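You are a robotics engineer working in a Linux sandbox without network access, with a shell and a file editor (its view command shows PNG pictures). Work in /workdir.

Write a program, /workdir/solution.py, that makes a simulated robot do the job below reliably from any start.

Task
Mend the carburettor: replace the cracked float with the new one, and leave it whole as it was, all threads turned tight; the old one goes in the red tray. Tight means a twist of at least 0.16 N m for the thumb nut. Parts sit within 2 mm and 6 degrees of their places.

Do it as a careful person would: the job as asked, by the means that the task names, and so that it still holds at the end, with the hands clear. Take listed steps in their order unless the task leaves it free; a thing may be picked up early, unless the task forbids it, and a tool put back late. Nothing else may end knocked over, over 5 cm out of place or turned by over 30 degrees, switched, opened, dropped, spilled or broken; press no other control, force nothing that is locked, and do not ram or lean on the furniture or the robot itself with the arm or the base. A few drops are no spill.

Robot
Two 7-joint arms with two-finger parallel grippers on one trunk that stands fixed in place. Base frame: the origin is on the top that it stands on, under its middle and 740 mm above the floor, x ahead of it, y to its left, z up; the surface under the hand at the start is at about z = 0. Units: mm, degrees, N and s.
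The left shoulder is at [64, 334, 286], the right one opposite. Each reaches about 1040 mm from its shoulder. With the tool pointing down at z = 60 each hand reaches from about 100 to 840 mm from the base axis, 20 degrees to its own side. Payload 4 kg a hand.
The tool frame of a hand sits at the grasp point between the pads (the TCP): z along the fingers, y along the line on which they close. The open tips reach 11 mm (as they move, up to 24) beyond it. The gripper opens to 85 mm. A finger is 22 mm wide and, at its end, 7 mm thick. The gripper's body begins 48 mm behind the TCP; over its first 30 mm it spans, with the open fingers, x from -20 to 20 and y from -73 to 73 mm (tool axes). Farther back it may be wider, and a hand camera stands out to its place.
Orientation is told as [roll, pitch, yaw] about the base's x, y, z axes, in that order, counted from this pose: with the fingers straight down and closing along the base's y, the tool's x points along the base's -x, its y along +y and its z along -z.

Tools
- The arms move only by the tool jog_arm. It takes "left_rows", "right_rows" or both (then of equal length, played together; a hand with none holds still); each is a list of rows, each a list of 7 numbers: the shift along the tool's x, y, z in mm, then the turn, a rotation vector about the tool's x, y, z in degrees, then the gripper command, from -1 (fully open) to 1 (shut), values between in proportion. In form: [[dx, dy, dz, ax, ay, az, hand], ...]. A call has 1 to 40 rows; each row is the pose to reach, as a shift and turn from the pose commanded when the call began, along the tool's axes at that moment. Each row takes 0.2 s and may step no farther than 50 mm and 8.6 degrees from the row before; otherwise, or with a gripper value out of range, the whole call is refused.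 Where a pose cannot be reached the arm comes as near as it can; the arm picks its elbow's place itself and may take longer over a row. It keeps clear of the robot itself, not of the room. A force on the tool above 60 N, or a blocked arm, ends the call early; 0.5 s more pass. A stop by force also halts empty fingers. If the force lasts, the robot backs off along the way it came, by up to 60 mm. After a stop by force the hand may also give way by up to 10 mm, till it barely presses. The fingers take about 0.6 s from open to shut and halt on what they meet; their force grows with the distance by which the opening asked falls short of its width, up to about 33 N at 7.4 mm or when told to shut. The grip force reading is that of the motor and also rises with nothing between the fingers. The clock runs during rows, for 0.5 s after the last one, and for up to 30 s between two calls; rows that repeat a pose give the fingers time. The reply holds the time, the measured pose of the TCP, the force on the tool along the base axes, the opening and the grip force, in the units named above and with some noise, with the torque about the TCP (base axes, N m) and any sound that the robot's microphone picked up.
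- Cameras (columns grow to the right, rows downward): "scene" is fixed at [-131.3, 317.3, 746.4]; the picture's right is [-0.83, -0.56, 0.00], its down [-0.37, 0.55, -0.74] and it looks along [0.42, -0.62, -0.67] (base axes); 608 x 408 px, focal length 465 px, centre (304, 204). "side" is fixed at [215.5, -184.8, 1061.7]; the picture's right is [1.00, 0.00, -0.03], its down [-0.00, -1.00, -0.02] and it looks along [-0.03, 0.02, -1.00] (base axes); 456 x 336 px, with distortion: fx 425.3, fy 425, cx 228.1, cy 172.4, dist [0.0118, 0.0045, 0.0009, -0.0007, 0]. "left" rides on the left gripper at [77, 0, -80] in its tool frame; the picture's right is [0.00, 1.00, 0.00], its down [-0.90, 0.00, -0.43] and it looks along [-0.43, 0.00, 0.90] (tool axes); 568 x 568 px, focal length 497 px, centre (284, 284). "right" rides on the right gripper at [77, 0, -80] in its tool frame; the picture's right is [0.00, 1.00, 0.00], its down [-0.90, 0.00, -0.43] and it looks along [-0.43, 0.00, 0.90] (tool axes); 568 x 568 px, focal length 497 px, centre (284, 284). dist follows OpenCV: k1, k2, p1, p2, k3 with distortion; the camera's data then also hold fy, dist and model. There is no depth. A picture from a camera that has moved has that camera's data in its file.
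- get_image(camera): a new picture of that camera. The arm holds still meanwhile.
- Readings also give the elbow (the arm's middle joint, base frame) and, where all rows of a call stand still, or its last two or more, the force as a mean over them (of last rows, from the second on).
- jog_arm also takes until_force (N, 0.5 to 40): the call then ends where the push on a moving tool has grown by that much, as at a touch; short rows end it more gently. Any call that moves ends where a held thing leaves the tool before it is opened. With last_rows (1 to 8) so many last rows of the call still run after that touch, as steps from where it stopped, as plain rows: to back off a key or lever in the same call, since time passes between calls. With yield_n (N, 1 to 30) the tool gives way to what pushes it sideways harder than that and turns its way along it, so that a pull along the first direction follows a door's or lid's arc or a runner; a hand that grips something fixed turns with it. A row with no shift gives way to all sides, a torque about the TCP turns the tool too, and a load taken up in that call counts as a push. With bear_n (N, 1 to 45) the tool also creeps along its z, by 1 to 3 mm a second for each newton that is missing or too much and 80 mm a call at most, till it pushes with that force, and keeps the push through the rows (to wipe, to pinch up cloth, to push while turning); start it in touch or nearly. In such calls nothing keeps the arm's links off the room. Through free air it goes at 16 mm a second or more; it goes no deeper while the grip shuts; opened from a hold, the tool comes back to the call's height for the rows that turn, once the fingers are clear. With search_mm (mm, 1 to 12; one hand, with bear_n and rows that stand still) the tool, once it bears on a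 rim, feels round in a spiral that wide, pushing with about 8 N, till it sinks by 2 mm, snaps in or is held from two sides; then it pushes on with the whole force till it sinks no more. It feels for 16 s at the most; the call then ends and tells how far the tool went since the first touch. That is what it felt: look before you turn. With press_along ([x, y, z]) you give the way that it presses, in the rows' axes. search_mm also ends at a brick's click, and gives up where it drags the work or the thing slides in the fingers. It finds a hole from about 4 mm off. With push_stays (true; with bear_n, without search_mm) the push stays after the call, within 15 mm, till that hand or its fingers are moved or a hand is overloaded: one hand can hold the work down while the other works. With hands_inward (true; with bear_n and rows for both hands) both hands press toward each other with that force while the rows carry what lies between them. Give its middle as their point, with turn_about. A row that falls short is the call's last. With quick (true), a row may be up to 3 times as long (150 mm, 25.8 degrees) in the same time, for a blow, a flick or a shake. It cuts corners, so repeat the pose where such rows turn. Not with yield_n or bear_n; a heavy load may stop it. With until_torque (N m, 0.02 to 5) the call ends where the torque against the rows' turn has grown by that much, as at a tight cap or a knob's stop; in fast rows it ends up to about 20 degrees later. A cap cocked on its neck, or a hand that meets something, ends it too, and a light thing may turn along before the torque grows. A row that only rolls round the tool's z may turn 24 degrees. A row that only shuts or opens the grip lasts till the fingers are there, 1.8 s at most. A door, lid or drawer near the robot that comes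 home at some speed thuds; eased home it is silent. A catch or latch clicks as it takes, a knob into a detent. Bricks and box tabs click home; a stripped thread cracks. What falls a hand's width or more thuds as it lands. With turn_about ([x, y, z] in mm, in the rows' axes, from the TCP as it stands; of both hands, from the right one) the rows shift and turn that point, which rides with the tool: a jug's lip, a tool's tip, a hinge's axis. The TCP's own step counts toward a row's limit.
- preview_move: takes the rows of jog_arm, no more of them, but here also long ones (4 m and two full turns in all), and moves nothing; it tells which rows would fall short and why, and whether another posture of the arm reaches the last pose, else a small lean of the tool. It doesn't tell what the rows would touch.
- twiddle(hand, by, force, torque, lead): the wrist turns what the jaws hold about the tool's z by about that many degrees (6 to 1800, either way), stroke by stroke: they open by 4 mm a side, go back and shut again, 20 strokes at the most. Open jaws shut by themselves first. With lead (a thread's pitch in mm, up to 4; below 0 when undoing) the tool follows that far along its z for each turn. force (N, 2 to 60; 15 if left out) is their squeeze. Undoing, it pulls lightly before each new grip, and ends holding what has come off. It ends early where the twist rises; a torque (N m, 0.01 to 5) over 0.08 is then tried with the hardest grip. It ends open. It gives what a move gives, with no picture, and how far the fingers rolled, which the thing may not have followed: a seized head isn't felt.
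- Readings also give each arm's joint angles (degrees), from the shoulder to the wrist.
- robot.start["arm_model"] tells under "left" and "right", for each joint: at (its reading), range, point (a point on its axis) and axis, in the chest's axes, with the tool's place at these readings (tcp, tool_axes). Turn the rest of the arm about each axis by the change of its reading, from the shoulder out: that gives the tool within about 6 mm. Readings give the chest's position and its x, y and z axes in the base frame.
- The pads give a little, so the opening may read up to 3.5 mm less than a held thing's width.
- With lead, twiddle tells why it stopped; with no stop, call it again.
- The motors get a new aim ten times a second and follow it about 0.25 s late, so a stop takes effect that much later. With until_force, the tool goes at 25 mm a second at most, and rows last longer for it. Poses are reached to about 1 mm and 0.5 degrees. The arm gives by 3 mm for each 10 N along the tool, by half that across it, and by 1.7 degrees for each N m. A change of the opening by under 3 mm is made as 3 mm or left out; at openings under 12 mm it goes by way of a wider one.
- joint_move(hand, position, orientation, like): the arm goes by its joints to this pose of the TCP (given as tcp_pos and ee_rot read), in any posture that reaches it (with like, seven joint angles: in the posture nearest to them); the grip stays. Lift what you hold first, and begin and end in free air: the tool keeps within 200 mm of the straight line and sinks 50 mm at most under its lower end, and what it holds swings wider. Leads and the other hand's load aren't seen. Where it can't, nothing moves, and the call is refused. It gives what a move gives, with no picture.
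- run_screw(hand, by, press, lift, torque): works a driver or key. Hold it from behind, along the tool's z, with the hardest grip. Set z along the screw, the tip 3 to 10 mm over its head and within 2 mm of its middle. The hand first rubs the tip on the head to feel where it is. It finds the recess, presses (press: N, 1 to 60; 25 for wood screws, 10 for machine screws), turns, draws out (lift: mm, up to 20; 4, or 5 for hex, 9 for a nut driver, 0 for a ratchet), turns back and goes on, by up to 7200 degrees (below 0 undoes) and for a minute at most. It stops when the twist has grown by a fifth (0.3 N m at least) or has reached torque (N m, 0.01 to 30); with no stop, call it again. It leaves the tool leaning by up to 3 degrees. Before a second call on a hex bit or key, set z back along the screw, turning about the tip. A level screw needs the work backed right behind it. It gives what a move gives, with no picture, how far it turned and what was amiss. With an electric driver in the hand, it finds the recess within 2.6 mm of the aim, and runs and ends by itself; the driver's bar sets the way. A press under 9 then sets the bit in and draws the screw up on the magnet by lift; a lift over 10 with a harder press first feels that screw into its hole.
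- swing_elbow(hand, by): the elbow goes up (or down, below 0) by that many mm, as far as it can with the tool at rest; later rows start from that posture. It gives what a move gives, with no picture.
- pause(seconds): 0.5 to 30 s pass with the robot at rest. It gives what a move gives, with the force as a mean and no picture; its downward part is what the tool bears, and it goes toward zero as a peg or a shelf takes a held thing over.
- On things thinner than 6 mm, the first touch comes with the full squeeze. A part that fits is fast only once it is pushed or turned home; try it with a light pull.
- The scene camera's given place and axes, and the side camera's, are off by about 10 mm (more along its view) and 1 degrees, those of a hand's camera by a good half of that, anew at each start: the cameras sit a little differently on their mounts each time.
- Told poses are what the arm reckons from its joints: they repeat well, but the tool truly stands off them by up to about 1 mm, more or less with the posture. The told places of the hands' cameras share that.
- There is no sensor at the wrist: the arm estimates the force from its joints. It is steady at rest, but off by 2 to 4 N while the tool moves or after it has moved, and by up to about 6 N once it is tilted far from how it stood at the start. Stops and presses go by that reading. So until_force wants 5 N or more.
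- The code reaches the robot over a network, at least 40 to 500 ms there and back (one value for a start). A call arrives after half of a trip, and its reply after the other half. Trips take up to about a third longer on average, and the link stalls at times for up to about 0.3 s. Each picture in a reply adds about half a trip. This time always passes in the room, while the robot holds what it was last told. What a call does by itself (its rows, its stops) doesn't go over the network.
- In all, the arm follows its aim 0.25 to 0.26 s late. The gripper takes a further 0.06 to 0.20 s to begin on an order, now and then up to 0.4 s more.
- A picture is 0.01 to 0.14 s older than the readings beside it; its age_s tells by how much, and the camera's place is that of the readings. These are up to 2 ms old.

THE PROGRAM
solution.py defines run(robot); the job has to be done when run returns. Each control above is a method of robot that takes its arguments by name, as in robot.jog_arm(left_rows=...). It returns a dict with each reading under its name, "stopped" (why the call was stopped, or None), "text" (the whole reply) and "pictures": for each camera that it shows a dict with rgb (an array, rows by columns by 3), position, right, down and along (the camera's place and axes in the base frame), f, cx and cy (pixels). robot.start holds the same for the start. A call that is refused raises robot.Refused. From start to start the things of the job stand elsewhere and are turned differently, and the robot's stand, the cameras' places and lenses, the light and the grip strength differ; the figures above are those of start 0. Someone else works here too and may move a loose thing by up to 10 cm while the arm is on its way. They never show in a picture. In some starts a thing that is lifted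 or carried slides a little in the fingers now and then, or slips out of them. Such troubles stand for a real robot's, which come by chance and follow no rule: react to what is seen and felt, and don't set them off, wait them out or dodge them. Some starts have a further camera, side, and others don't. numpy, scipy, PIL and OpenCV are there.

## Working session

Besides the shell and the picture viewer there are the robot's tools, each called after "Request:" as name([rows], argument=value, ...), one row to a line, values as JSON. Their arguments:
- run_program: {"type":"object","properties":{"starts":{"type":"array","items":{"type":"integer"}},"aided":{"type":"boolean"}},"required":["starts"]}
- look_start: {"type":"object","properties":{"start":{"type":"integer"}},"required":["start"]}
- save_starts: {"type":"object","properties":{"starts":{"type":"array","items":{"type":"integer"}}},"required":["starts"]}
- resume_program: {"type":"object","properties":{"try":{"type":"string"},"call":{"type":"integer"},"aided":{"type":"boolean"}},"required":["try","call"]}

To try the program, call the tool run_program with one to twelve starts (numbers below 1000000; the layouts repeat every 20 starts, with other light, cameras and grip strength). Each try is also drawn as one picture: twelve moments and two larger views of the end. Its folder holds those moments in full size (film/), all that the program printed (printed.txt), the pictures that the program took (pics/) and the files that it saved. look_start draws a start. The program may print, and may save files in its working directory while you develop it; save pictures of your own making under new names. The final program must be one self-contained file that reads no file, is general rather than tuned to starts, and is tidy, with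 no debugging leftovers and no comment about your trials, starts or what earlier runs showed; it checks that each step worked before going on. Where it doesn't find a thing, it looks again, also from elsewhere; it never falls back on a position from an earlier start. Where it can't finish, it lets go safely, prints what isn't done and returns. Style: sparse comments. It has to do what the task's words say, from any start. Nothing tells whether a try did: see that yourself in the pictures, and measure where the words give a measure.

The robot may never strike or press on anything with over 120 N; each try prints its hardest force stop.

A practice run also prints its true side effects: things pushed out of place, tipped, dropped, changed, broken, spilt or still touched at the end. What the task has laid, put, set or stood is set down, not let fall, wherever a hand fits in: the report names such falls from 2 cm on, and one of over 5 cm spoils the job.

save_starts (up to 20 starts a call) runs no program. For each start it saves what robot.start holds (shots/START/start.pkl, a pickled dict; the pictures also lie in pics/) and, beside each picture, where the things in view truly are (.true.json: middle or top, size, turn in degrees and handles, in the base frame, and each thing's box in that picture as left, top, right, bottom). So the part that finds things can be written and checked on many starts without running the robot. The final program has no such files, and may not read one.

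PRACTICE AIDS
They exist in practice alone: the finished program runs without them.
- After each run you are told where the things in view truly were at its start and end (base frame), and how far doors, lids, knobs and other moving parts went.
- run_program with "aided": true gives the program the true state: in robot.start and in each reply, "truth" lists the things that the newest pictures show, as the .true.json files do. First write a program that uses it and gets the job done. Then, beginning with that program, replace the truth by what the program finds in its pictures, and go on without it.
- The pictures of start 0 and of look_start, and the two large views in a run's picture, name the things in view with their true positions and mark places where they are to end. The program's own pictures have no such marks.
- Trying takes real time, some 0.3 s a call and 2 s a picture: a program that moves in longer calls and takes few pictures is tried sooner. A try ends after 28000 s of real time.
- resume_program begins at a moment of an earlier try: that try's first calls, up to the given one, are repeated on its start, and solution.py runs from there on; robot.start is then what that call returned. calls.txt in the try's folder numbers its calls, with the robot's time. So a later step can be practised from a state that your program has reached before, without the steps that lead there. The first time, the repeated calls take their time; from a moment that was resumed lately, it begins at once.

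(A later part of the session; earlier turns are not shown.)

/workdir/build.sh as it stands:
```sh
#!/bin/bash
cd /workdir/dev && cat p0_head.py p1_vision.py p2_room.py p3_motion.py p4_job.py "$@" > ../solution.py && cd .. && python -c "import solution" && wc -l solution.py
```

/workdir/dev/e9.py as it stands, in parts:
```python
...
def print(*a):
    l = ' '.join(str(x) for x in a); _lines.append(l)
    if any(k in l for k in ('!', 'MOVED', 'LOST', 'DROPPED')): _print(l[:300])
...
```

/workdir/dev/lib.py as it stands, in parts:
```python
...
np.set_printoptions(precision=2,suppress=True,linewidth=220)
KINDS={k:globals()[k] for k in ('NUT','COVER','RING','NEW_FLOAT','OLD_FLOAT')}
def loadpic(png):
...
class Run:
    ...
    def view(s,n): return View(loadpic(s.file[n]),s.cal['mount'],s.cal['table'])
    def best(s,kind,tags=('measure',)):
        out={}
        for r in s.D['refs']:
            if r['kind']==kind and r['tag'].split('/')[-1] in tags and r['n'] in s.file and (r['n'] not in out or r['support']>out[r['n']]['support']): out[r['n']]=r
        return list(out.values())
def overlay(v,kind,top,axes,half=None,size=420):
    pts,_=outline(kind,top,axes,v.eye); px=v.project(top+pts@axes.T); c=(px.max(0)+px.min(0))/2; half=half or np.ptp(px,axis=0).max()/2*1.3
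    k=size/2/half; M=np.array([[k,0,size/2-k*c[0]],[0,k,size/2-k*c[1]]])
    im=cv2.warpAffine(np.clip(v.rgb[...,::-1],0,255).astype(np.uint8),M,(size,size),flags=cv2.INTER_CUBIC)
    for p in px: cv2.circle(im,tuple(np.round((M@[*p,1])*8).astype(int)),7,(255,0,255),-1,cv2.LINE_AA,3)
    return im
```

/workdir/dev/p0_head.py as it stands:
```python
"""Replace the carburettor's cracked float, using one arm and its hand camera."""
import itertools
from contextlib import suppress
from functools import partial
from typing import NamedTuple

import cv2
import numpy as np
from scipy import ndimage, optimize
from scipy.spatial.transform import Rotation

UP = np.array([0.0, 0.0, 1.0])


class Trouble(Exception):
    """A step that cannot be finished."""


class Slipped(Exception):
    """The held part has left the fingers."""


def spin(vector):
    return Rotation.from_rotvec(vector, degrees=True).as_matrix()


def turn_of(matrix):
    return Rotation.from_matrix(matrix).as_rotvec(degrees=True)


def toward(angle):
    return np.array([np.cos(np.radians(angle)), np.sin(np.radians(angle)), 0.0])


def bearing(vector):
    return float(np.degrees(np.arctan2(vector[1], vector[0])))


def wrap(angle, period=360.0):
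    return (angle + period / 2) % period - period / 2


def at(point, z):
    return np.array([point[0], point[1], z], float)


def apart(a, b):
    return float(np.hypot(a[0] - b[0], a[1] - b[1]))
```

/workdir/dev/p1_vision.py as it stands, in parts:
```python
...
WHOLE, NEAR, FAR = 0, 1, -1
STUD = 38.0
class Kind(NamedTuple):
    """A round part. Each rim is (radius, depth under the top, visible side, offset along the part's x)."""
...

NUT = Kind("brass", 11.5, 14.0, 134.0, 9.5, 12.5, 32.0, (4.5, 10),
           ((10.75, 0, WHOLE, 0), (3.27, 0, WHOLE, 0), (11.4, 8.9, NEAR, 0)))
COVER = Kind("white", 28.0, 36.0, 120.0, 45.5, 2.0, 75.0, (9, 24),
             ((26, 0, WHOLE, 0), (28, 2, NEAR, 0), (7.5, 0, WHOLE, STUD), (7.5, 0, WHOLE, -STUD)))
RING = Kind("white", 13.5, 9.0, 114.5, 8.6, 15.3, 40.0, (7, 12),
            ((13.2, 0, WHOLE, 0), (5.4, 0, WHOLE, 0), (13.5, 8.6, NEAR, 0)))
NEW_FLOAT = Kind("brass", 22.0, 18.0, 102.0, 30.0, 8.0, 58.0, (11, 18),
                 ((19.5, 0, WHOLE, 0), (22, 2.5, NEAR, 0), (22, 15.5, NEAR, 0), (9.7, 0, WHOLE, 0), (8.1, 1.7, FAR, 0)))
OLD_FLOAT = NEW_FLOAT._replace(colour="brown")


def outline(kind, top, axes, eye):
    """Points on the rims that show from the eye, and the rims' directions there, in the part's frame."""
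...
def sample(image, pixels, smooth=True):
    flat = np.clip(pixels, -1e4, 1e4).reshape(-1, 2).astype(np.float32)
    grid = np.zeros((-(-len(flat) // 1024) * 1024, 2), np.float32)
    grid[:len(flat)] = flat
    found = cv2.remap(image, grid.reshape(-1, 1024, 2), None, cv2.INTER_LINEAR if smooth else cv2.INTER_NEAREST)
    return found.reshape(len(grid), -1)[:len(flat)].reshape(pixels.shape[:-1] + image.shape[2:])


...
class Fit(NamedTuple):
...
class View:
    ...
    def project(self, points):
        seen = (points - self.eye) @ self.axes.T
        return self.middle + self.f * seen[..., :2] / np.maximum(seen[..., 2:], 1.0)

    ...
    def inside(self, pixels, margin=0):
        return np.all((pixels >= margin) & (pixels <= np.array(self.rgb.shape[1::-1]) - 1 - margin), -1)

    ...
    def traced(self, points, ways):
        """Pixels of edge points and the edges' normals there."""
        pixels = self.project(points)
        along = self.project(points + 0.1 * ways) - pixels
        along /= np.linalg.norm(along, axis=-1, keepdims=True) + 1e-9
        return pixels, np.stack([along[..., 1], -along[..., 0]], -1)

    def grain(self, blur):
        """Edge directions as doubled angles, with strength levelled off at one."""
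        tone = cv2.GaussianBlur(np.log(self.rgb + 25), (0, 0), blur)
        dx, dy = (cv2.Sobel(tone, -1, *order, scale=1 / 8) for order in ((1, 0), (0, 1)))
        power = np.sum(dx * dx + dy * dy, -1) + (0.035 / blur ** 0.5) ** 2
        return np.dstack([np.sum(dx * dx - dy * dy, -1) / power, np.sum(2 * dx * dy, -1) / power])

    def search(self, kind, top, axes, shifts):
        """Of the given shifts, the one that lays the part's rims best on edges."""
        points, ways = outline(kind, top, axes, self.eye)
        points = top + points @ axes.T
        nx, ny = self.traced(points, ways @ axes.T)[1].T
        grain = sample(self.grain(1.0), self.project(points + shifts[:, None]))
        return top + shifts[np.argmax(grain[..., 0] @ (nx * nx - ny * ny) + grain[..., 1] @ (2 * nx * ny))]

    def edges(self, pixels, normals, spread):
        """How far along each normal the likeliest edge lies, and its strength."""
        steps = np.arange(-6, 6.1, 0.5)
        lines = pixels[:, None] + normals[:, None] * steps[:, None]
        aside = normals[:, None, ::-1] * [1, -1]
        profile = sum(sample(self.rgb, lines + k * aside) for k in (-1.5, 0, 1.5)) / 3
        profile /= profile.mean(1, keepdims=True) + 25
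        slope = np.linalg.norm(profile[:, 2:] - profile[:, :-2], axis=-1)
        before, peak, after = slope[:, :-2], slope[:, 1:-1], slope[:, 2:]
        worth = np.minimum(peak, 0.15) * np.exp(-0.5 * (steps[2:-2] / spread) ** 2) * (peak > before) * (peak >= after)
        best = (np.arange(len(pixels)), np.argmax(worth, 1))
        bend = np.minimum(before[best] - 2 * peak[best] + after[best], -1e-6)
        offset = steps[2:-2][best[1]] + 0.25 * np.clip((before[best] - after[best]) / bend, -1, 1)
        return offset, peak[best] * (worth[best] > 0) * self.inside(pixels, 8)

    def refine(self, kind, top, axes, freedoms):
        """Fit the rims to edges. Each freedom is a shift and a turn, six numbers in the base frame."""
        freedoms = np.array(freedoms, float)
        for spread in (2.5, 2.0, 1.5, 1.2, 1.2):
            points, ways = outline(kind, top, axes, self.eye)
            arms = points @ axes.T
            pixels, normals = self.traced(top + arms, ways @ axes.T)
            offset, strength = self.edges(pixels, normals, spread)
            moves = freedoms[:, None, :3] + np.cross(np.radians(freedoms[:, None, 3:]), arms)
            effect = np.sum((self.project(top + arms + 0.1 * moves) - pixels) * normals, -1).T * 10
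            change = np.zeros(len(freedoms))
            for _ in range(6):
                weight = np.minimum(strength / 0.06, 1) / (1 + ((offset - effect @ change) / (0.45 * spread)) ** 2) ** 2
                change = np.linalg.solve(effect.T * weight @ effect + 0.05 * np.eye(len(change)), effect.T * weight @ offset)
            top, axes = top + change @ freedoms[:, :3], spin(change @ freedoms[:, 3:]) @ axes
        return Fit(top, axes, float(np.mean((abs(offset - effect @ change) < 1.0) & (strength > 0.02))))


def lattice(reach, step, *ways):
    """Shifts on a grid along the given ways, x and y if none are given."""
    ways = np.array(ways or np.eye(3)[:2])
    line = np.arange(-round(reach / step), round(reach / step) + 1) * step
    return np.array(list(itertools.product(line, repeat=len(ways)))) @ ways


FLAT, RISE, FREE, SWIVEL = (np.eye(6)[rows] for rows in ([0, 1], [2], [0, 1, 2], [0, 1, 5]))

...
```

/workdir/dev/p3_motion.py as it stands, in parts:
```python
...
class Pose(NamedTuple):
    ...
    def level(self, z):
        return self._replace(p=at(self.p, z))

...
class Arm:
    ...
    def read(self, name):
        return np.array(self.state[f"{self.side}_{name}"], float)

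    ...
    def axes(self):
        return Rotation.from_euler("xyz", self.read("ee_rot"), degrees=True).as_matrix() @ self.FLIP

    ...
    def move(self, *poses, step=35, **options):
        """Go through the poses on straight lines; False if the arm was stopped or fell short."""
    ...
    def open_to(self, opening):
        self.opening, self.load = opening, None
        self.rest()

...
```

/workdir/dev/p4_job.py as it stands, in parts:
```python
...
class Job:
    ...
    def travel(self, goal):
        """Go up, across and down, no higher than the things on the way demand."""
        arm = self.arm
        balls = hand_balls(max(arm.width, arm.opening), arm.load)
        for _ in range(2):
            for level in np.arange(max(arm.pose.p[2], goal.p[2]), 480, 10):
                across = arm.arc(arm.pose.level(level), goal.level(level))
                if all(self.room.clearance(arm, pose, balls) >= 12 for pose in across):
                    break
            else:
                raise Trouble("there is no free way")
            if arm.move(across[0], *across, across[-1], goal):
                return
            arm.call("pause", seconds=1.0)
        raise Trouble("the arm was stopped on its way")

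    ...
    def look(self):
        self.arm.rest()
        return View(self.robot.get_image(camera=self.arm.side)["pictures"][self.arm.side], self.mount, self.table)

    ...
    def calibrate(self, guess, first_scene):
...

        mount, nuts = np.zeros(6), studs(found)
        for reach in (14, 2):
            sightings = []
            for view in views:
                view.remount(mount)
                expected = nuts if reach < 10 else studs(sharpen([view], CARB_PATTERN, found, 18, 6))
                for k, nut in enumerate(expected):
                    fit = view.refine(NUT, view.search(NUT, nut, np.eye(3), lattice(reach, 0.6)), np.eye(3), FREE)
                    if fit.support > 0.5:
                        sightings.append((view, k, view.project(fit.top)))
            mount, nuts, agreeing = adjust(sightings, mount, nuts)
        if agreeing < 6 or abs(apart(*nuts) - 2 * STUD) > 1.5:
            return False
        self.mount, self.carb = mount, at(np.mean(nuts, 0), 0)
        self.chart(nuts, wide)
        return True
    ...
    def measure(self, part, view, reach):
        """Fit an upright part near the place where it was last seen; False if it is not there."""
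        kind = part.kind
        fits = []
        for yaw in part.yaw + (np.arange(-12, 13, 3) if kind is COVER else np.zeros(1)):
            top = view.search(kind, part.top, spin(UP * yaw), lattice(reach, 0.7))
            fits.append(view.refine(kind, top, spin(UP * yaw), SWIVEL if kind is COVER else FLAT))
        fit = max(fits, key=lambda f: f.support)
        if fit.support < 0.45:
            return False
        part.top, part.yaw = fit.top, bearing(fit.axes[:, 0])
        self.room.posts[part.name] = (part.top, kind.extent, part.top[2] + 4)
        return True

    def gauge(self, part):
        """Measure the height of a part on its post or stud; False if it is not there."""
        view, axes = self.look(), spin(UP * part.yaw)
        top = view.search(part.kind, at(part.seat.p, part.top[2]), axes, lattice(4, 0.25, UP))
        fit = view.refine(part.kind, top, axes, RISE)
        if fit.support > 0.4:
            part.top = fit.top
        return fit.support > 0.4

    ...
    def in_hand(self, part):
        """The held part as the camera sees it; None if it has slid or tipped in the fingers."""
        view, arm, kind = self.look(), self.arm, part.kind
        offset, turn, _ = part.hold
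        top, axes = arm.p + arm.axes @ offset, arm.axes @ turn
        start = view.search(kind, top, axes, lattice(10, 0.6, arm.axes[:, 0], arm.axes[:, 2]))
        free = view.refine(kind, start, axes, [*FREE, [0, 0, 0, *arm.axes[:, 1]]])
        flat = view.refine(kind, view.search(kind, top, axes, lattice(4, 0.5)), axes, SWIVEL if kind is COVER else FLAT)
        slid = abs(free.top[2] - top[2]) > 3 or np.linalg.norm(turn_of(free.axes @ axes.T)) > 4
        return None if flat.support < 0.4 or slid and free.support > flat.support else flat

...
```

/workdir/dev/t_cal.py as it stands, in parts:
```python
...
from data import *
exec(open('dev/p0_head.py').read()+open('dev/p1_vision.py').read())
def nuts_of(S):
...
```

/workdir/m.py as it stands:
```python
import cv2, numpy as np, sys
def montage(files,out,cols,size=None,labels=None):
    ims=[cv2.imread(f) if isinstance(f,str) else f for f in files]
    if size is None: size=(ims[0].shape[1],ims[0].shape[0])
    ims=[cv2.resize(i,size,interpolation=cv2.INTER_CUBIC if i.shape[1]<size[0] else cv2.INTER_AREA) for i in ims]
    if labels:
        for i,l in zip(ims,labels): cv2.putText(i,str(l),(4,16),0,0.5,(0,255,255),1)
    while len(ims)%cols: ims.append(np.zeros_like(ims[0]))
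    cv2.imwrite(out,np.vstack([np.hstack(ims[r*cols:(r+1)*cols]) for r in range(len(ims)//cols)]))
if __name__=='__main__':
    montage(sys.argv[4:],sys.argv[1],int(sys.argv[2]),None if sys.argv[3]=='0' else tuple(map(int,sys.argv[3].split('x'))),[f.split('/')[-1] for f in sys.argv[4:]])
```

View /tmp/m1.png

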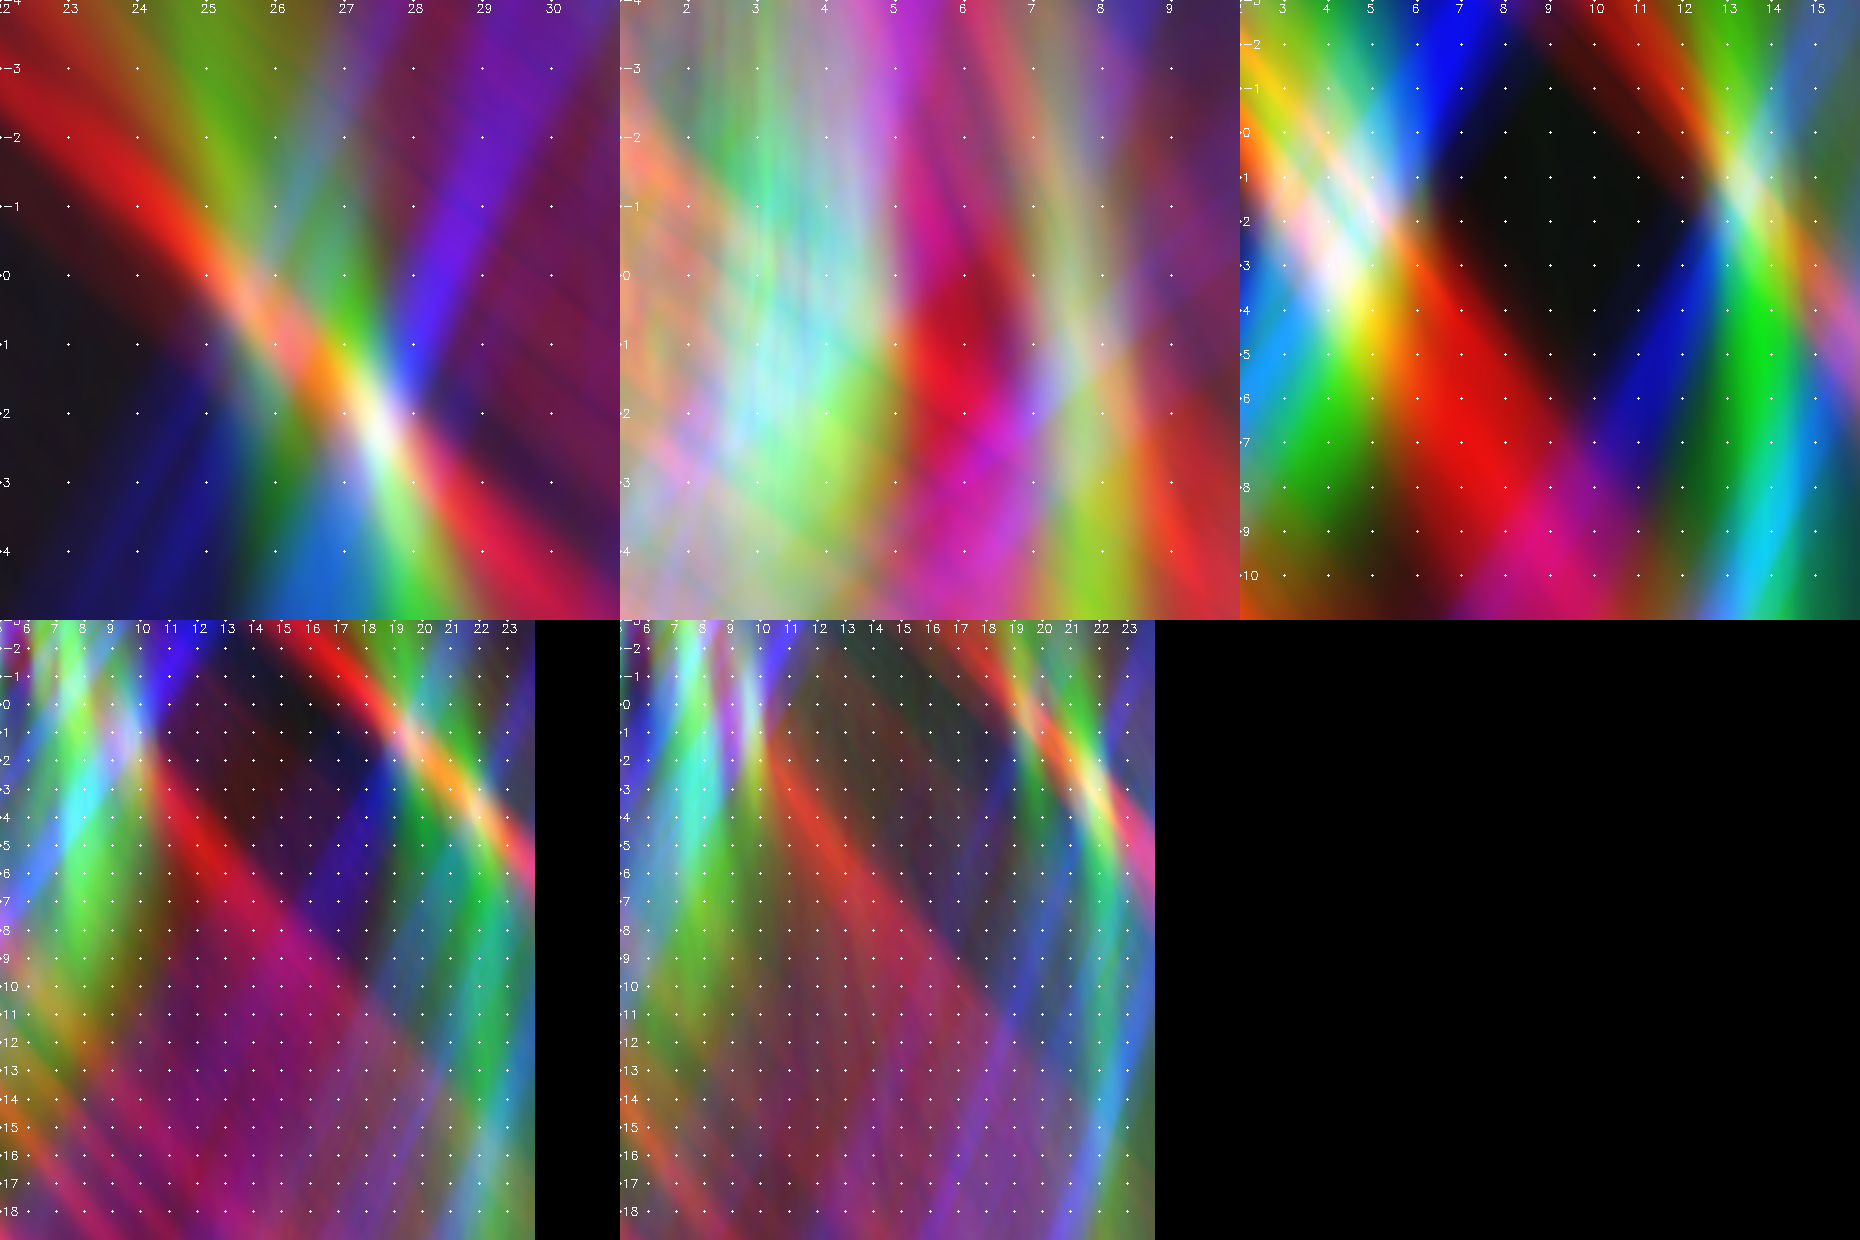

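```bash
cd /workdir && cat > dev/t_rims.py <<'E'
exec(open('/workdir/dev/lib.py').read())
runs=[Run(p) for a in sys.argv[1:] for p in sorted(glob.glob(a))]
start={'COVER':((25.6,0,0,0),(27.5,2,1,0),(7.5,0,0,38),(7.5,0,0,-38)),'RING':((13.2,0,0,0),(4.8,.5,0,0),(13.5,8.6,1,0)),'NEW_FLOAT':NEW_FLOAT.rims,'OLD_FLOAT':NEW_FLOAT.rims,'NUT':NUT.rims}
for k,rims in start.items():
    kind=KINDS[k]._replace(rims=rims); P=[]
    for R in runs:
        B=[b for b in R.best(k,('measure',)) if b['support']>.3]
        for r in B[:10]:
            v=R.view(r['n']); top=r['top'].copy(); ax=r['axes']
            if k=='RING' and top[2]>100: top[2]=114
            if k=='COVER':
                f=max((v.refine(kind,top,spin(UP*a)@ax,SWIVEL) for a in range(-6,7,2)),key=lambda f:f.support); top,ax=f.top,f.axes
            P.append([v,top,ax])
    for it in range(7):
        A=[[] for _ in rims]; sup=[]
        for p in P:
            v=p[0]; f=v.refine(kind,p[1],p[2],SWIVEL if k=='COVER' else FLAT); p[1:]=f.top,f.axes; sup.append(f.support)
            for j,rim in enumerate(kind.rims):
                one=kind._replace(rims=(rim,)); pts,w=outline(one,f.top,f.axes,v.eye); W=f.top+pts@f.axes.T; px,nm=v.traced(W,w@f.axes.T); off,st=v.edges(px,nm,2.0)
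                out=np.cross(w,UP)@f.axes.T
                A[j].append(np.c_[np.sum((v.project(W+.1*out)-px)*nm,1)*10,np.sum((v.project(W-.1*UP)-px)*nm,1)*10,off,st])
        new=[]; info=[]
        for rim,a in zip(kind.rims,A):
            a=np.vstack(a); w=np.minimum(a[:,3]/.06,1)/(1+(a[:,2]/1.)**2)**2; J=a[:,:2] if rim[1] and rim[0]!=rim[1] else a[:,:1]
            d=np.linalg.solve(J.T*w@J+np.diag([1,200.][:J.shape[1]]),J.T*w@a[:,2])*1.5; new.append((rim[0]+d[0],rim[1]+(d[1] if len(d)>1 else 0),*rim[2:])); info.append(np.mean((abs(a[:,2])<1)&(a[:,3]>.02)))
        if it in(0,6): print(k,len(P),it,'sup',np.percentile(sup,[0,25,50]),[tuple(np.round(r[:2],2).tolist()) for r in kind.rims],np.array(info))
        kind=kind._replace(rims=tuple(new))
    fr=[p[0].refine(kind,p[1],p[2],FREE).top[2]-p[1][2] for p in P]; print('   free dz',np.percentile(fr,[0,25,50,75,100]))
E
python dev/t_rims.py 'runs/014_*'
```

```text
COVER 25 0 sup [0.49 0.56 0.64] [(25.6, 0.0), (27.5, 2.0), (7.5, 0.0), (7.5, 0.0)] [0.7  0.98 0.62 0.29]
COVER 25 6 sup [0.5  0.6  0.69] [(25.5, 0.0), (27.47, 2.06), (7.54, 0.0), (7.43, 0.0)] [0.77 0.98 0.59 0.32]
   free dz [-1.14 -0.64 -0.33  0.17  0.68]
RING 15 0 sup [0.54 0.82 0.92] [(13.2, 0.0), (4.8, 0.5), (13.5, 8.6)] [0.86 0.95 0.74]
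RING 15 6 sup [0.67 0.93 0.97] [(13.29, 0.0), (4.81, 0.49), (13.35, 8.19)] [0.87 1.   0.98]
   free dz [-1.12 -0.24  0.26  0.43  1.52]Traceback (most recent call last):
  File "/workdir/dev/t_rims.py", line 19, in <module>
    one=kind._replace(rims=(rim,)); pts,w=outline(one,f.top,f.axes,v.eye); W=f.top+pts@f.axes.T; px,nm=v.traced(W,w@f.axes.T); off,st=v.edges(px,nm,2.0)
                                                                                                                                      ~~~~~~~^^^^^^^^^^^
  File "<string>", line 221, in edges
  File "<string>", line 221, in <genexpr>
  File "<string>", line 109, in sample
cv2.error: OpenCV(4.12.0) /io/opencv/modules/imgproc/src/imgwarp.cpp:1703: error: (-215:Assertion failed) !_map1.empty() in function 'remap'
```

```bash
cd /workdir && sed -i "s/W=f.top+pts@f.axes.T; px,nm/W=f.top+pts@f.axes.T\n                if not len(W): continue\n                px,nm/; s/(7.5,0,0,38),(7.5,0,0,-38))/(7.5,0,0,38),(7.5,0,0,-38),(4.2,0,0,38),(4.2,0,0,-38))/" dev/t_rims.py && python dev/t_rims.py 'runs/014_*'
cat > /tmp/a.py <<'E'
exec(open('/workdir/dev/lib.py').read())
ims=[];L=[]
kind=COVER._replace(rims=((25.5,0,0,0),(27.5,2,1,0),(7.5,0,0,38),(7.5,0,0,-38),(4.2,0,0,38),(4.2,0,0,-38)))
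for path in ('runs/014_start14','runs/014_start0'):
    R=Run(path)
    B=[b for b in R.best('COVER',('measure','in_hand')) if b['support']>.2]
    for r in B[1:7:2]+B[4:5]:
        v=R.view(r['n']); f=max((v.refine(kind,r['top'],spin(UP*a)@r['axes'],SWIVEL) for a in range(-6,7,2)),key=lambda f:f.support)
        ims.append(overlay(v,kind,f.top,f.axes,size=640,half=None)[:,120:520]); L.append(f"{r['n']} {f.support:.2f}")
montage(ims,'/tmp/m1.png',4,labels=L)
E
python /tmp/a.py
```

```text
COVER 25 0 sup [0.44 0.54 0.6 ] [(25.6, 0.0), (27.5, 2.0), (7.5, 0.0), (7.5, 0.0), (4.2, 0.0), (4.2, 0.0)] [0.7  0.98 0.63 0.27 0.41 0.51]
COVER 25 6 sup [0.46 0.58 0.64] [(25.52, 0.0), (27.46, 2.17), (7.56, 0.0), (7.36, 0.0), (4.24, 0.0), (4.32, 0.0)] [0.76 0.98 0.65 0.34 0.42 0.54]
   free dz [-1.22 -0.96 -0.46 -0.22  0.04]
RING 15 0 sup [0.54 0.82 0.92] [(13.2, 0.0), (4.8, 0.5), (13.5, 8.6)] [0.86 0.95 0.74]
RING 15 6 sup [0.67 0.93 0.97] [(13.29, 0.0), (4.81, 0.49), (13.35, 8.19)] [0.87 1.   0.98]
   free dz [-1.12 -0.24  0.26  0.43  1.52]
NEW_FLOAT 15 0 sup [0.58 0.66 0.91] [(19.5, 0.0), (22.0, 2.5), (22.0, 15.5), (9.7, 0.0), (8.1, 1.7)] [0.76 0.88 0.93 0.84 0.55]
NEW_FLOAT 15 6 sup [0.76 0.88 0.94] [(19.31, 0.0), (21.75, 2.55), (21.71, 15.45), (9.6, 0.0), (8.11, 2.06)] [0.91 0.93 0.96 0.93 0.83]
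   free dz [-1.03 -0.25  0.19  0.61  2.9 ]
OLD_FLOAT 9 0 sup [0.52 0.68 0.76] [(19.5, 0.0), (22.0, 2.5), (22.0, 15.5), (9.7, 0.0), (8.1, 1.7)] [0.66 0.89 0.87 0.78 0.55]
OLD_FLOAT 9 6 sup [0.67 0.73 0.81] [(19.33, 0.0), (21.8, 2.58), (21.74, 15.52), (9.66, 0.0), (7.98, 1.59)] [0.76 0.89 0.9  0.83 0.52]
   free dz [-1.04 -0.48 -0.11  0.19  0.68]
NUT 22 0 sup [0.63 0.87 0.94] [(10.75, 0.0), (3.27, 0.0), (11.4, 8.9)] [0.81 0.96 0.92]
NUT 22 6 sup [0.86 0.9  0.95] [(10.61, 0.0), (3.22, 0.0), (11.14, 9.05)] [0.86 1.   0.98]
   free dz [-1.38 -0.58 -0.16  0.66  0.98]
```

View /tmp/m1.png

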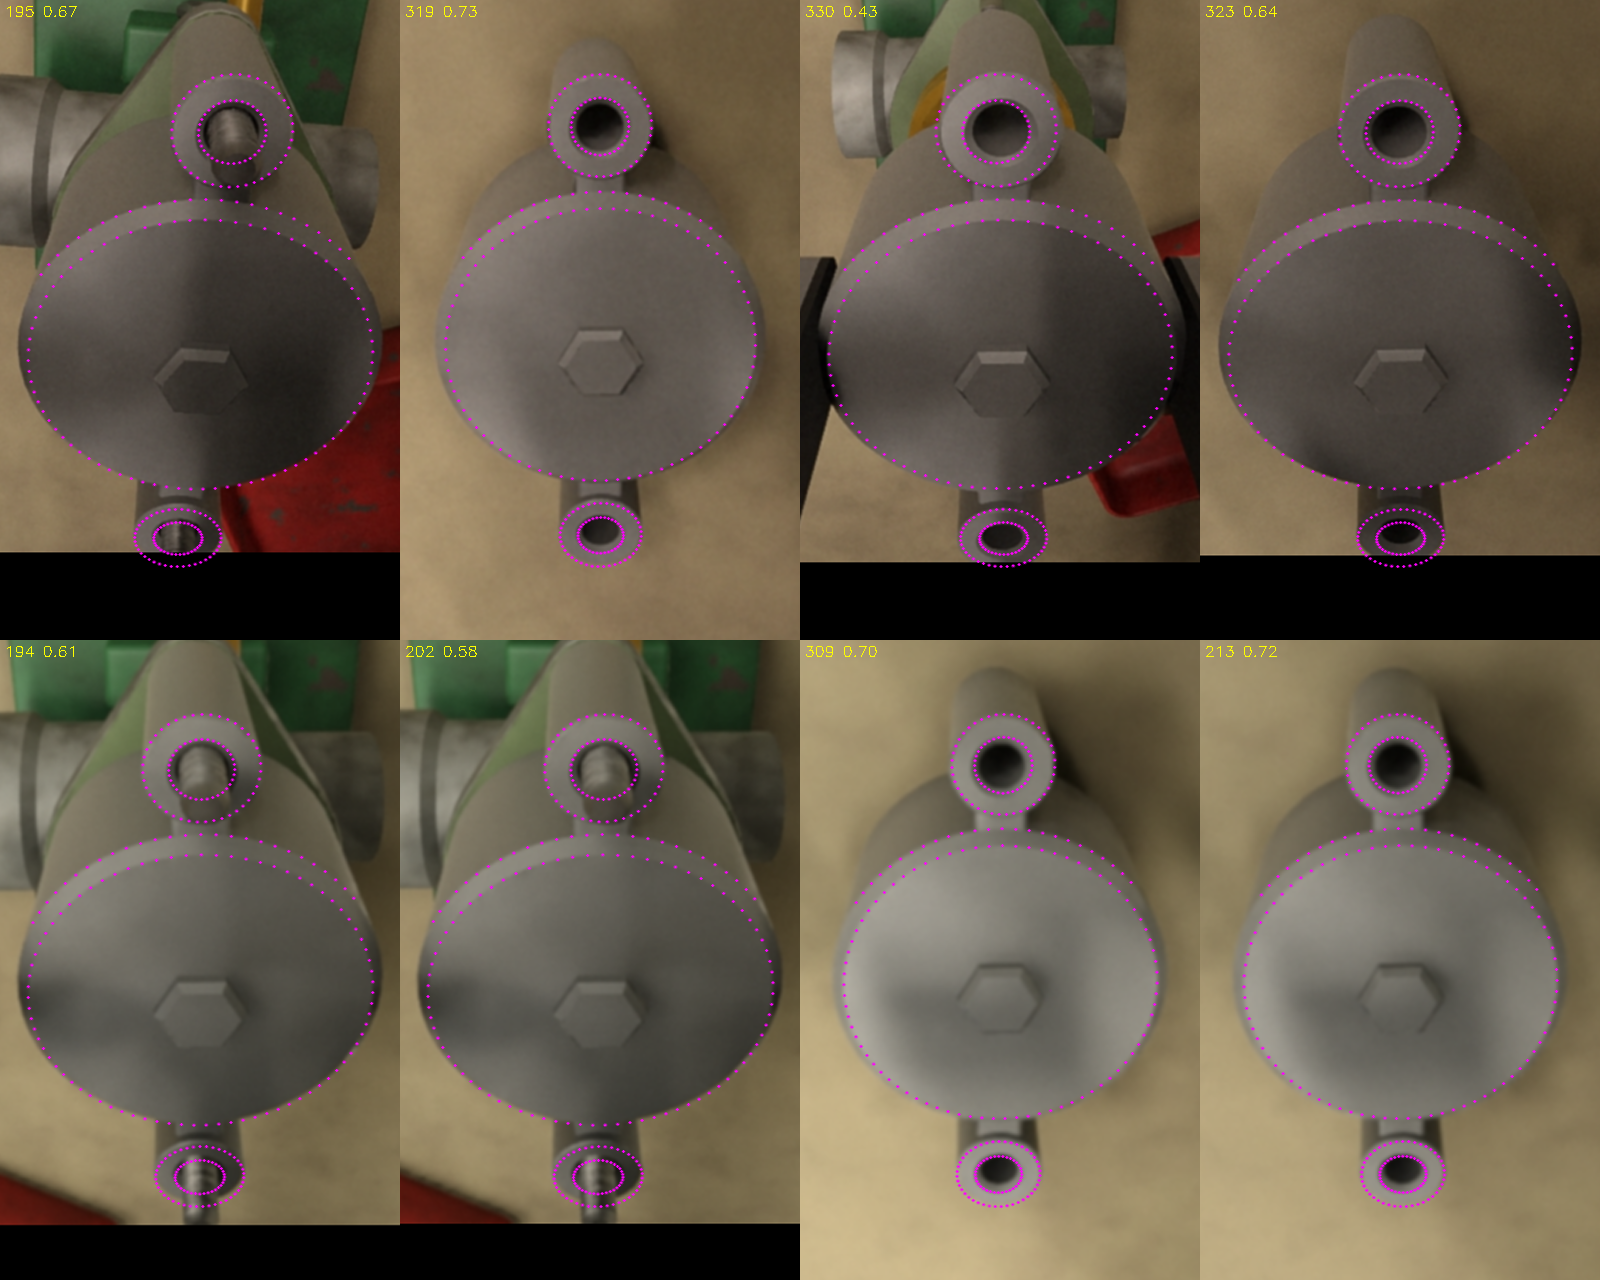

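```bash
cd /workdir && python - <<'E'
s=open('dev/p1_vision.py').read()
a=s.index('NUT = Kind('); b=s.index('OLD_FLOAT = ')
s=s[:a]+'''NUT = Kind("brass", 11.5, 14.0, 134.0, 9.5, 12.5, 32.0, (4.5, 10),
           ((10.6, 0, WHOLE, 0), (3.22, 0, WHOLE, 0), (11.15, 9.05, NEAR, 0)))
COVER = Kind("white", 28.0, 36.0, 120.0, 45.5, 2.0, 75.0, (9, 24),
             ((25.5, 0, WHOLE, 0), (27.45, 2.1, NEAR, 0),
              *((radius, depth, WHOLE, x) for radius, depth in ((7.4, 0.3), (3.7, 0.6)) for x in (STUD, -STUD))))
RING = Kind("white", 13.5, 9.0, 114.0, 8.6, 15.5, 40.0, (7, 12),
            ((13.3, 0, WHOLE, 0), (4.8, 0.5, WHOLE, 0), (13.35, 8.2, NEAR, 0)))
NEW_FLOAT = Kind("brass", 22.0, 18.0, 102.0, 30.0, 8.0, 58.0, (11, 18),
                 ((19.3, 0, WHOLE, 0), (21.75, 2.55, NEAR, 0), (21.7, 15.5, NEAR, 0), (9.6, 0, WHOLE, 0), (8.1, 2.0, FAR, 0)))
'''+s[b:]
a=s.index('    def grain(self, blur):'); b=s.index('    def edges(self')
s=s[:a]+'''    @cached_property
    def grain(self):
        """Edge directions as doubled angles, with strength levelled off at one."""
        tone = cv2.GaussianBlur(np.log(self.rgb + 25), (0, 0), 1.0)
        dx, dy = (cv2.Sobel(tone, -1, *order, scale=1 / 8) for order in ((1, 0), (0, 1)))
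        power = np.sum(dx * dx + dy * dy, -1) + 0.035 ** 2
        return np.dstack([np.sum(dx * dx - dy * dy, -1) / power, np.sum(2 * dx * dy, -1) / power])

    def agreement(self, kind, top, axes, shifts):
        """How well the part's rims lie on edges at each of the shifts."""
        points, ways = outline(kind, top, axes, self.eye)
        points = top + points @ axes.T
        nx, ny = self.traced(points, ways @ axes.T)[1].T
        grain = sample(self.grain, self.project(points + shifts[:, None]))
        return grain[..., 0] @ (nx * nx - ny * ny) + grain[..., 1] @ (2 * nx * ny)

    def locate(self, kind, top, axes, shifts, freedoms):
        """Search over the shifts, and over the cover's turn, then fit."""
        top = top + shifts[np.argmax(self.agreement(kind, top, axes, shifts))]
        if kind is COVER:
            turned = [axes @ spin(UP * angle) for angle in range(-18, 19)]
            axes = max(turned, key=lambda a: self.agreement(kind, top, a, np.zeros((1, 3))))
            freedoms = [*freedoms, [0, 0, 0, *axes[:, 2]]]
        return self.refine(kind, top, axes, freedoms)

'''+s[b:]
s=s.replace('''        return Fit(top, axes, float(np.mean((abs(offset - effect @ change) < 1.0) & (strength > 0.02))))''','''        borne_out = np.sum((abs(offset - effect @ change) < 1.0) & (strength > 0.02))
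        return Fit(top, axes, borne_out / max(np.sum(self.inside(pixels, 8)), 0.75 * len(pixels)))''')
s=s.replace("FLAT, RISE, FREE, SWIVEL = (np.eye(6)[rows] for rows in ([0, 1], [2], [0, 1, 2], [0, 1, 5]))","FLAT, RISE, FREE = np.eye(6)[:2], np.eye(6)[2:3], np.eye(6)[:3]")
open('dev/p1_vision.py','w').write(s)
s=open('dev/p0_head.py').read()
s=s.replace("from functools import partial","from functools import cached_property, partial")
open('dev/p0_head.py','w').write(s)
s=open('dev/p4_job.py').read()
def rep(a,b):
    global s
    assert s.count(a)==1,a
    s=s.replace(a,b)
rep("view.refine(NUT, view.search(NUT, nut, np.eye(3), lattice(reach, 0.6)), np.eye(3), FREE)","view.locate(NUT, nut, np.eye(3), lattice(reach, 0.6), FREE)")
rep('''        fits = []
        for yaw in part.yaw + (np.arange(-12, 13, 3) if kind is COVER else np.zeros(1)):
            top = view.search(kind, part.top, spin(UP * yaw), lattice(reach, 0.7))
            fits.append(view.refine(kind, top, spin(UP * yaw), SWIVEL if kind is COVER else FLAT))
        fit = max(fits, key=lambda f: f.support)
        if fit.support < 0.45:''','''        fit = view.locate(kind, part.top, spin(UP * part.yaw), lattice(reach, 0.5), FLAT)
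        if fit.support < 0.42:''')
rep('''        view, axes = self.look(), spin(UP * part.yaw)
        top = view.search(part.kind, at(part.seat.p, part.top[2]), axes, lattice(4, 0.25, UP))
        fit = view.refine(part.kind, top, axes, RISE)
''','''        fit = self.look().locate(part.kind, at(part.seat.p, part.top[2]), spin(UP * part.yaw), lattice(4, 0.25, UP), RISE)
''')
rep('''        start = view.search(kind, top, axes, lattice(10, 0.6, arm.axes[:, 0], arm.axes[:, 2]))
        free = view.refine(kind, start, axes, [*FREE, [0, 0, 0, *arm.axes[:, 1]]])
        flat = view.refine(kind, view.search(kind, top, axes, lattice(4, 0.5)), axes, SWIVEL if kind is COVER else FLAT)
''','''        free = view.locate(kind, top, axes, lattice(10, 0.5, arm.axes[:, 0], arm.axes[:, 2]), [*FREE, [0, 0, 0, *arm.axes[:, 1]]])
        flat = view.locate(kind, top, axes, lattice(4, 0.5), FLAT)
''')
rep('''        arm = self.arm
        arm.opening = part.kind.opening
        if part.top is None:''','''        arm = self.arm
        if arm.opening != part.kind.opening:
            if apart(arm.p, self.carb) < 70:
                arm.move(arm.pose.level(max(arm.pose.p[2], 170)))
            arm.open_to(part.kind.opening)
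        if part.top is None:''')
open('dev/p4_job.py','w').write(s)
E
sed -i "s/,SWIVEL if k=='COVER' else FLAT)/,np.eye(6)[[0,1,5]] if k=='COVER' else FLAT)/; s/@ax,SWIVEL)/@ax,np.eye(6)[[0,1,5]])/; s/^start=.*/start={k:KINDS[k].rims for k in KINDS}/" dev/t_rims.py && python dev/t_rims.py 'runs/014_*' | head -3; ./build.sh spy.py
```

```text
NUT 22 0 sup [0.86 0.9  0.94] [(10.6, 0.0), (3.22, 0.0), (11.15, 9.05)] [0.86 1.   0.98]
NUT 22 6 sup [0.85 0.89 0.94] [(10.61, 0.0), (3.22, 0.0), (11.13, 9.08)] [0.86 1.   0.98]
   free dz [-1.41 -0.57 -0.18  0.68  1.03]
1134 solution.py
```

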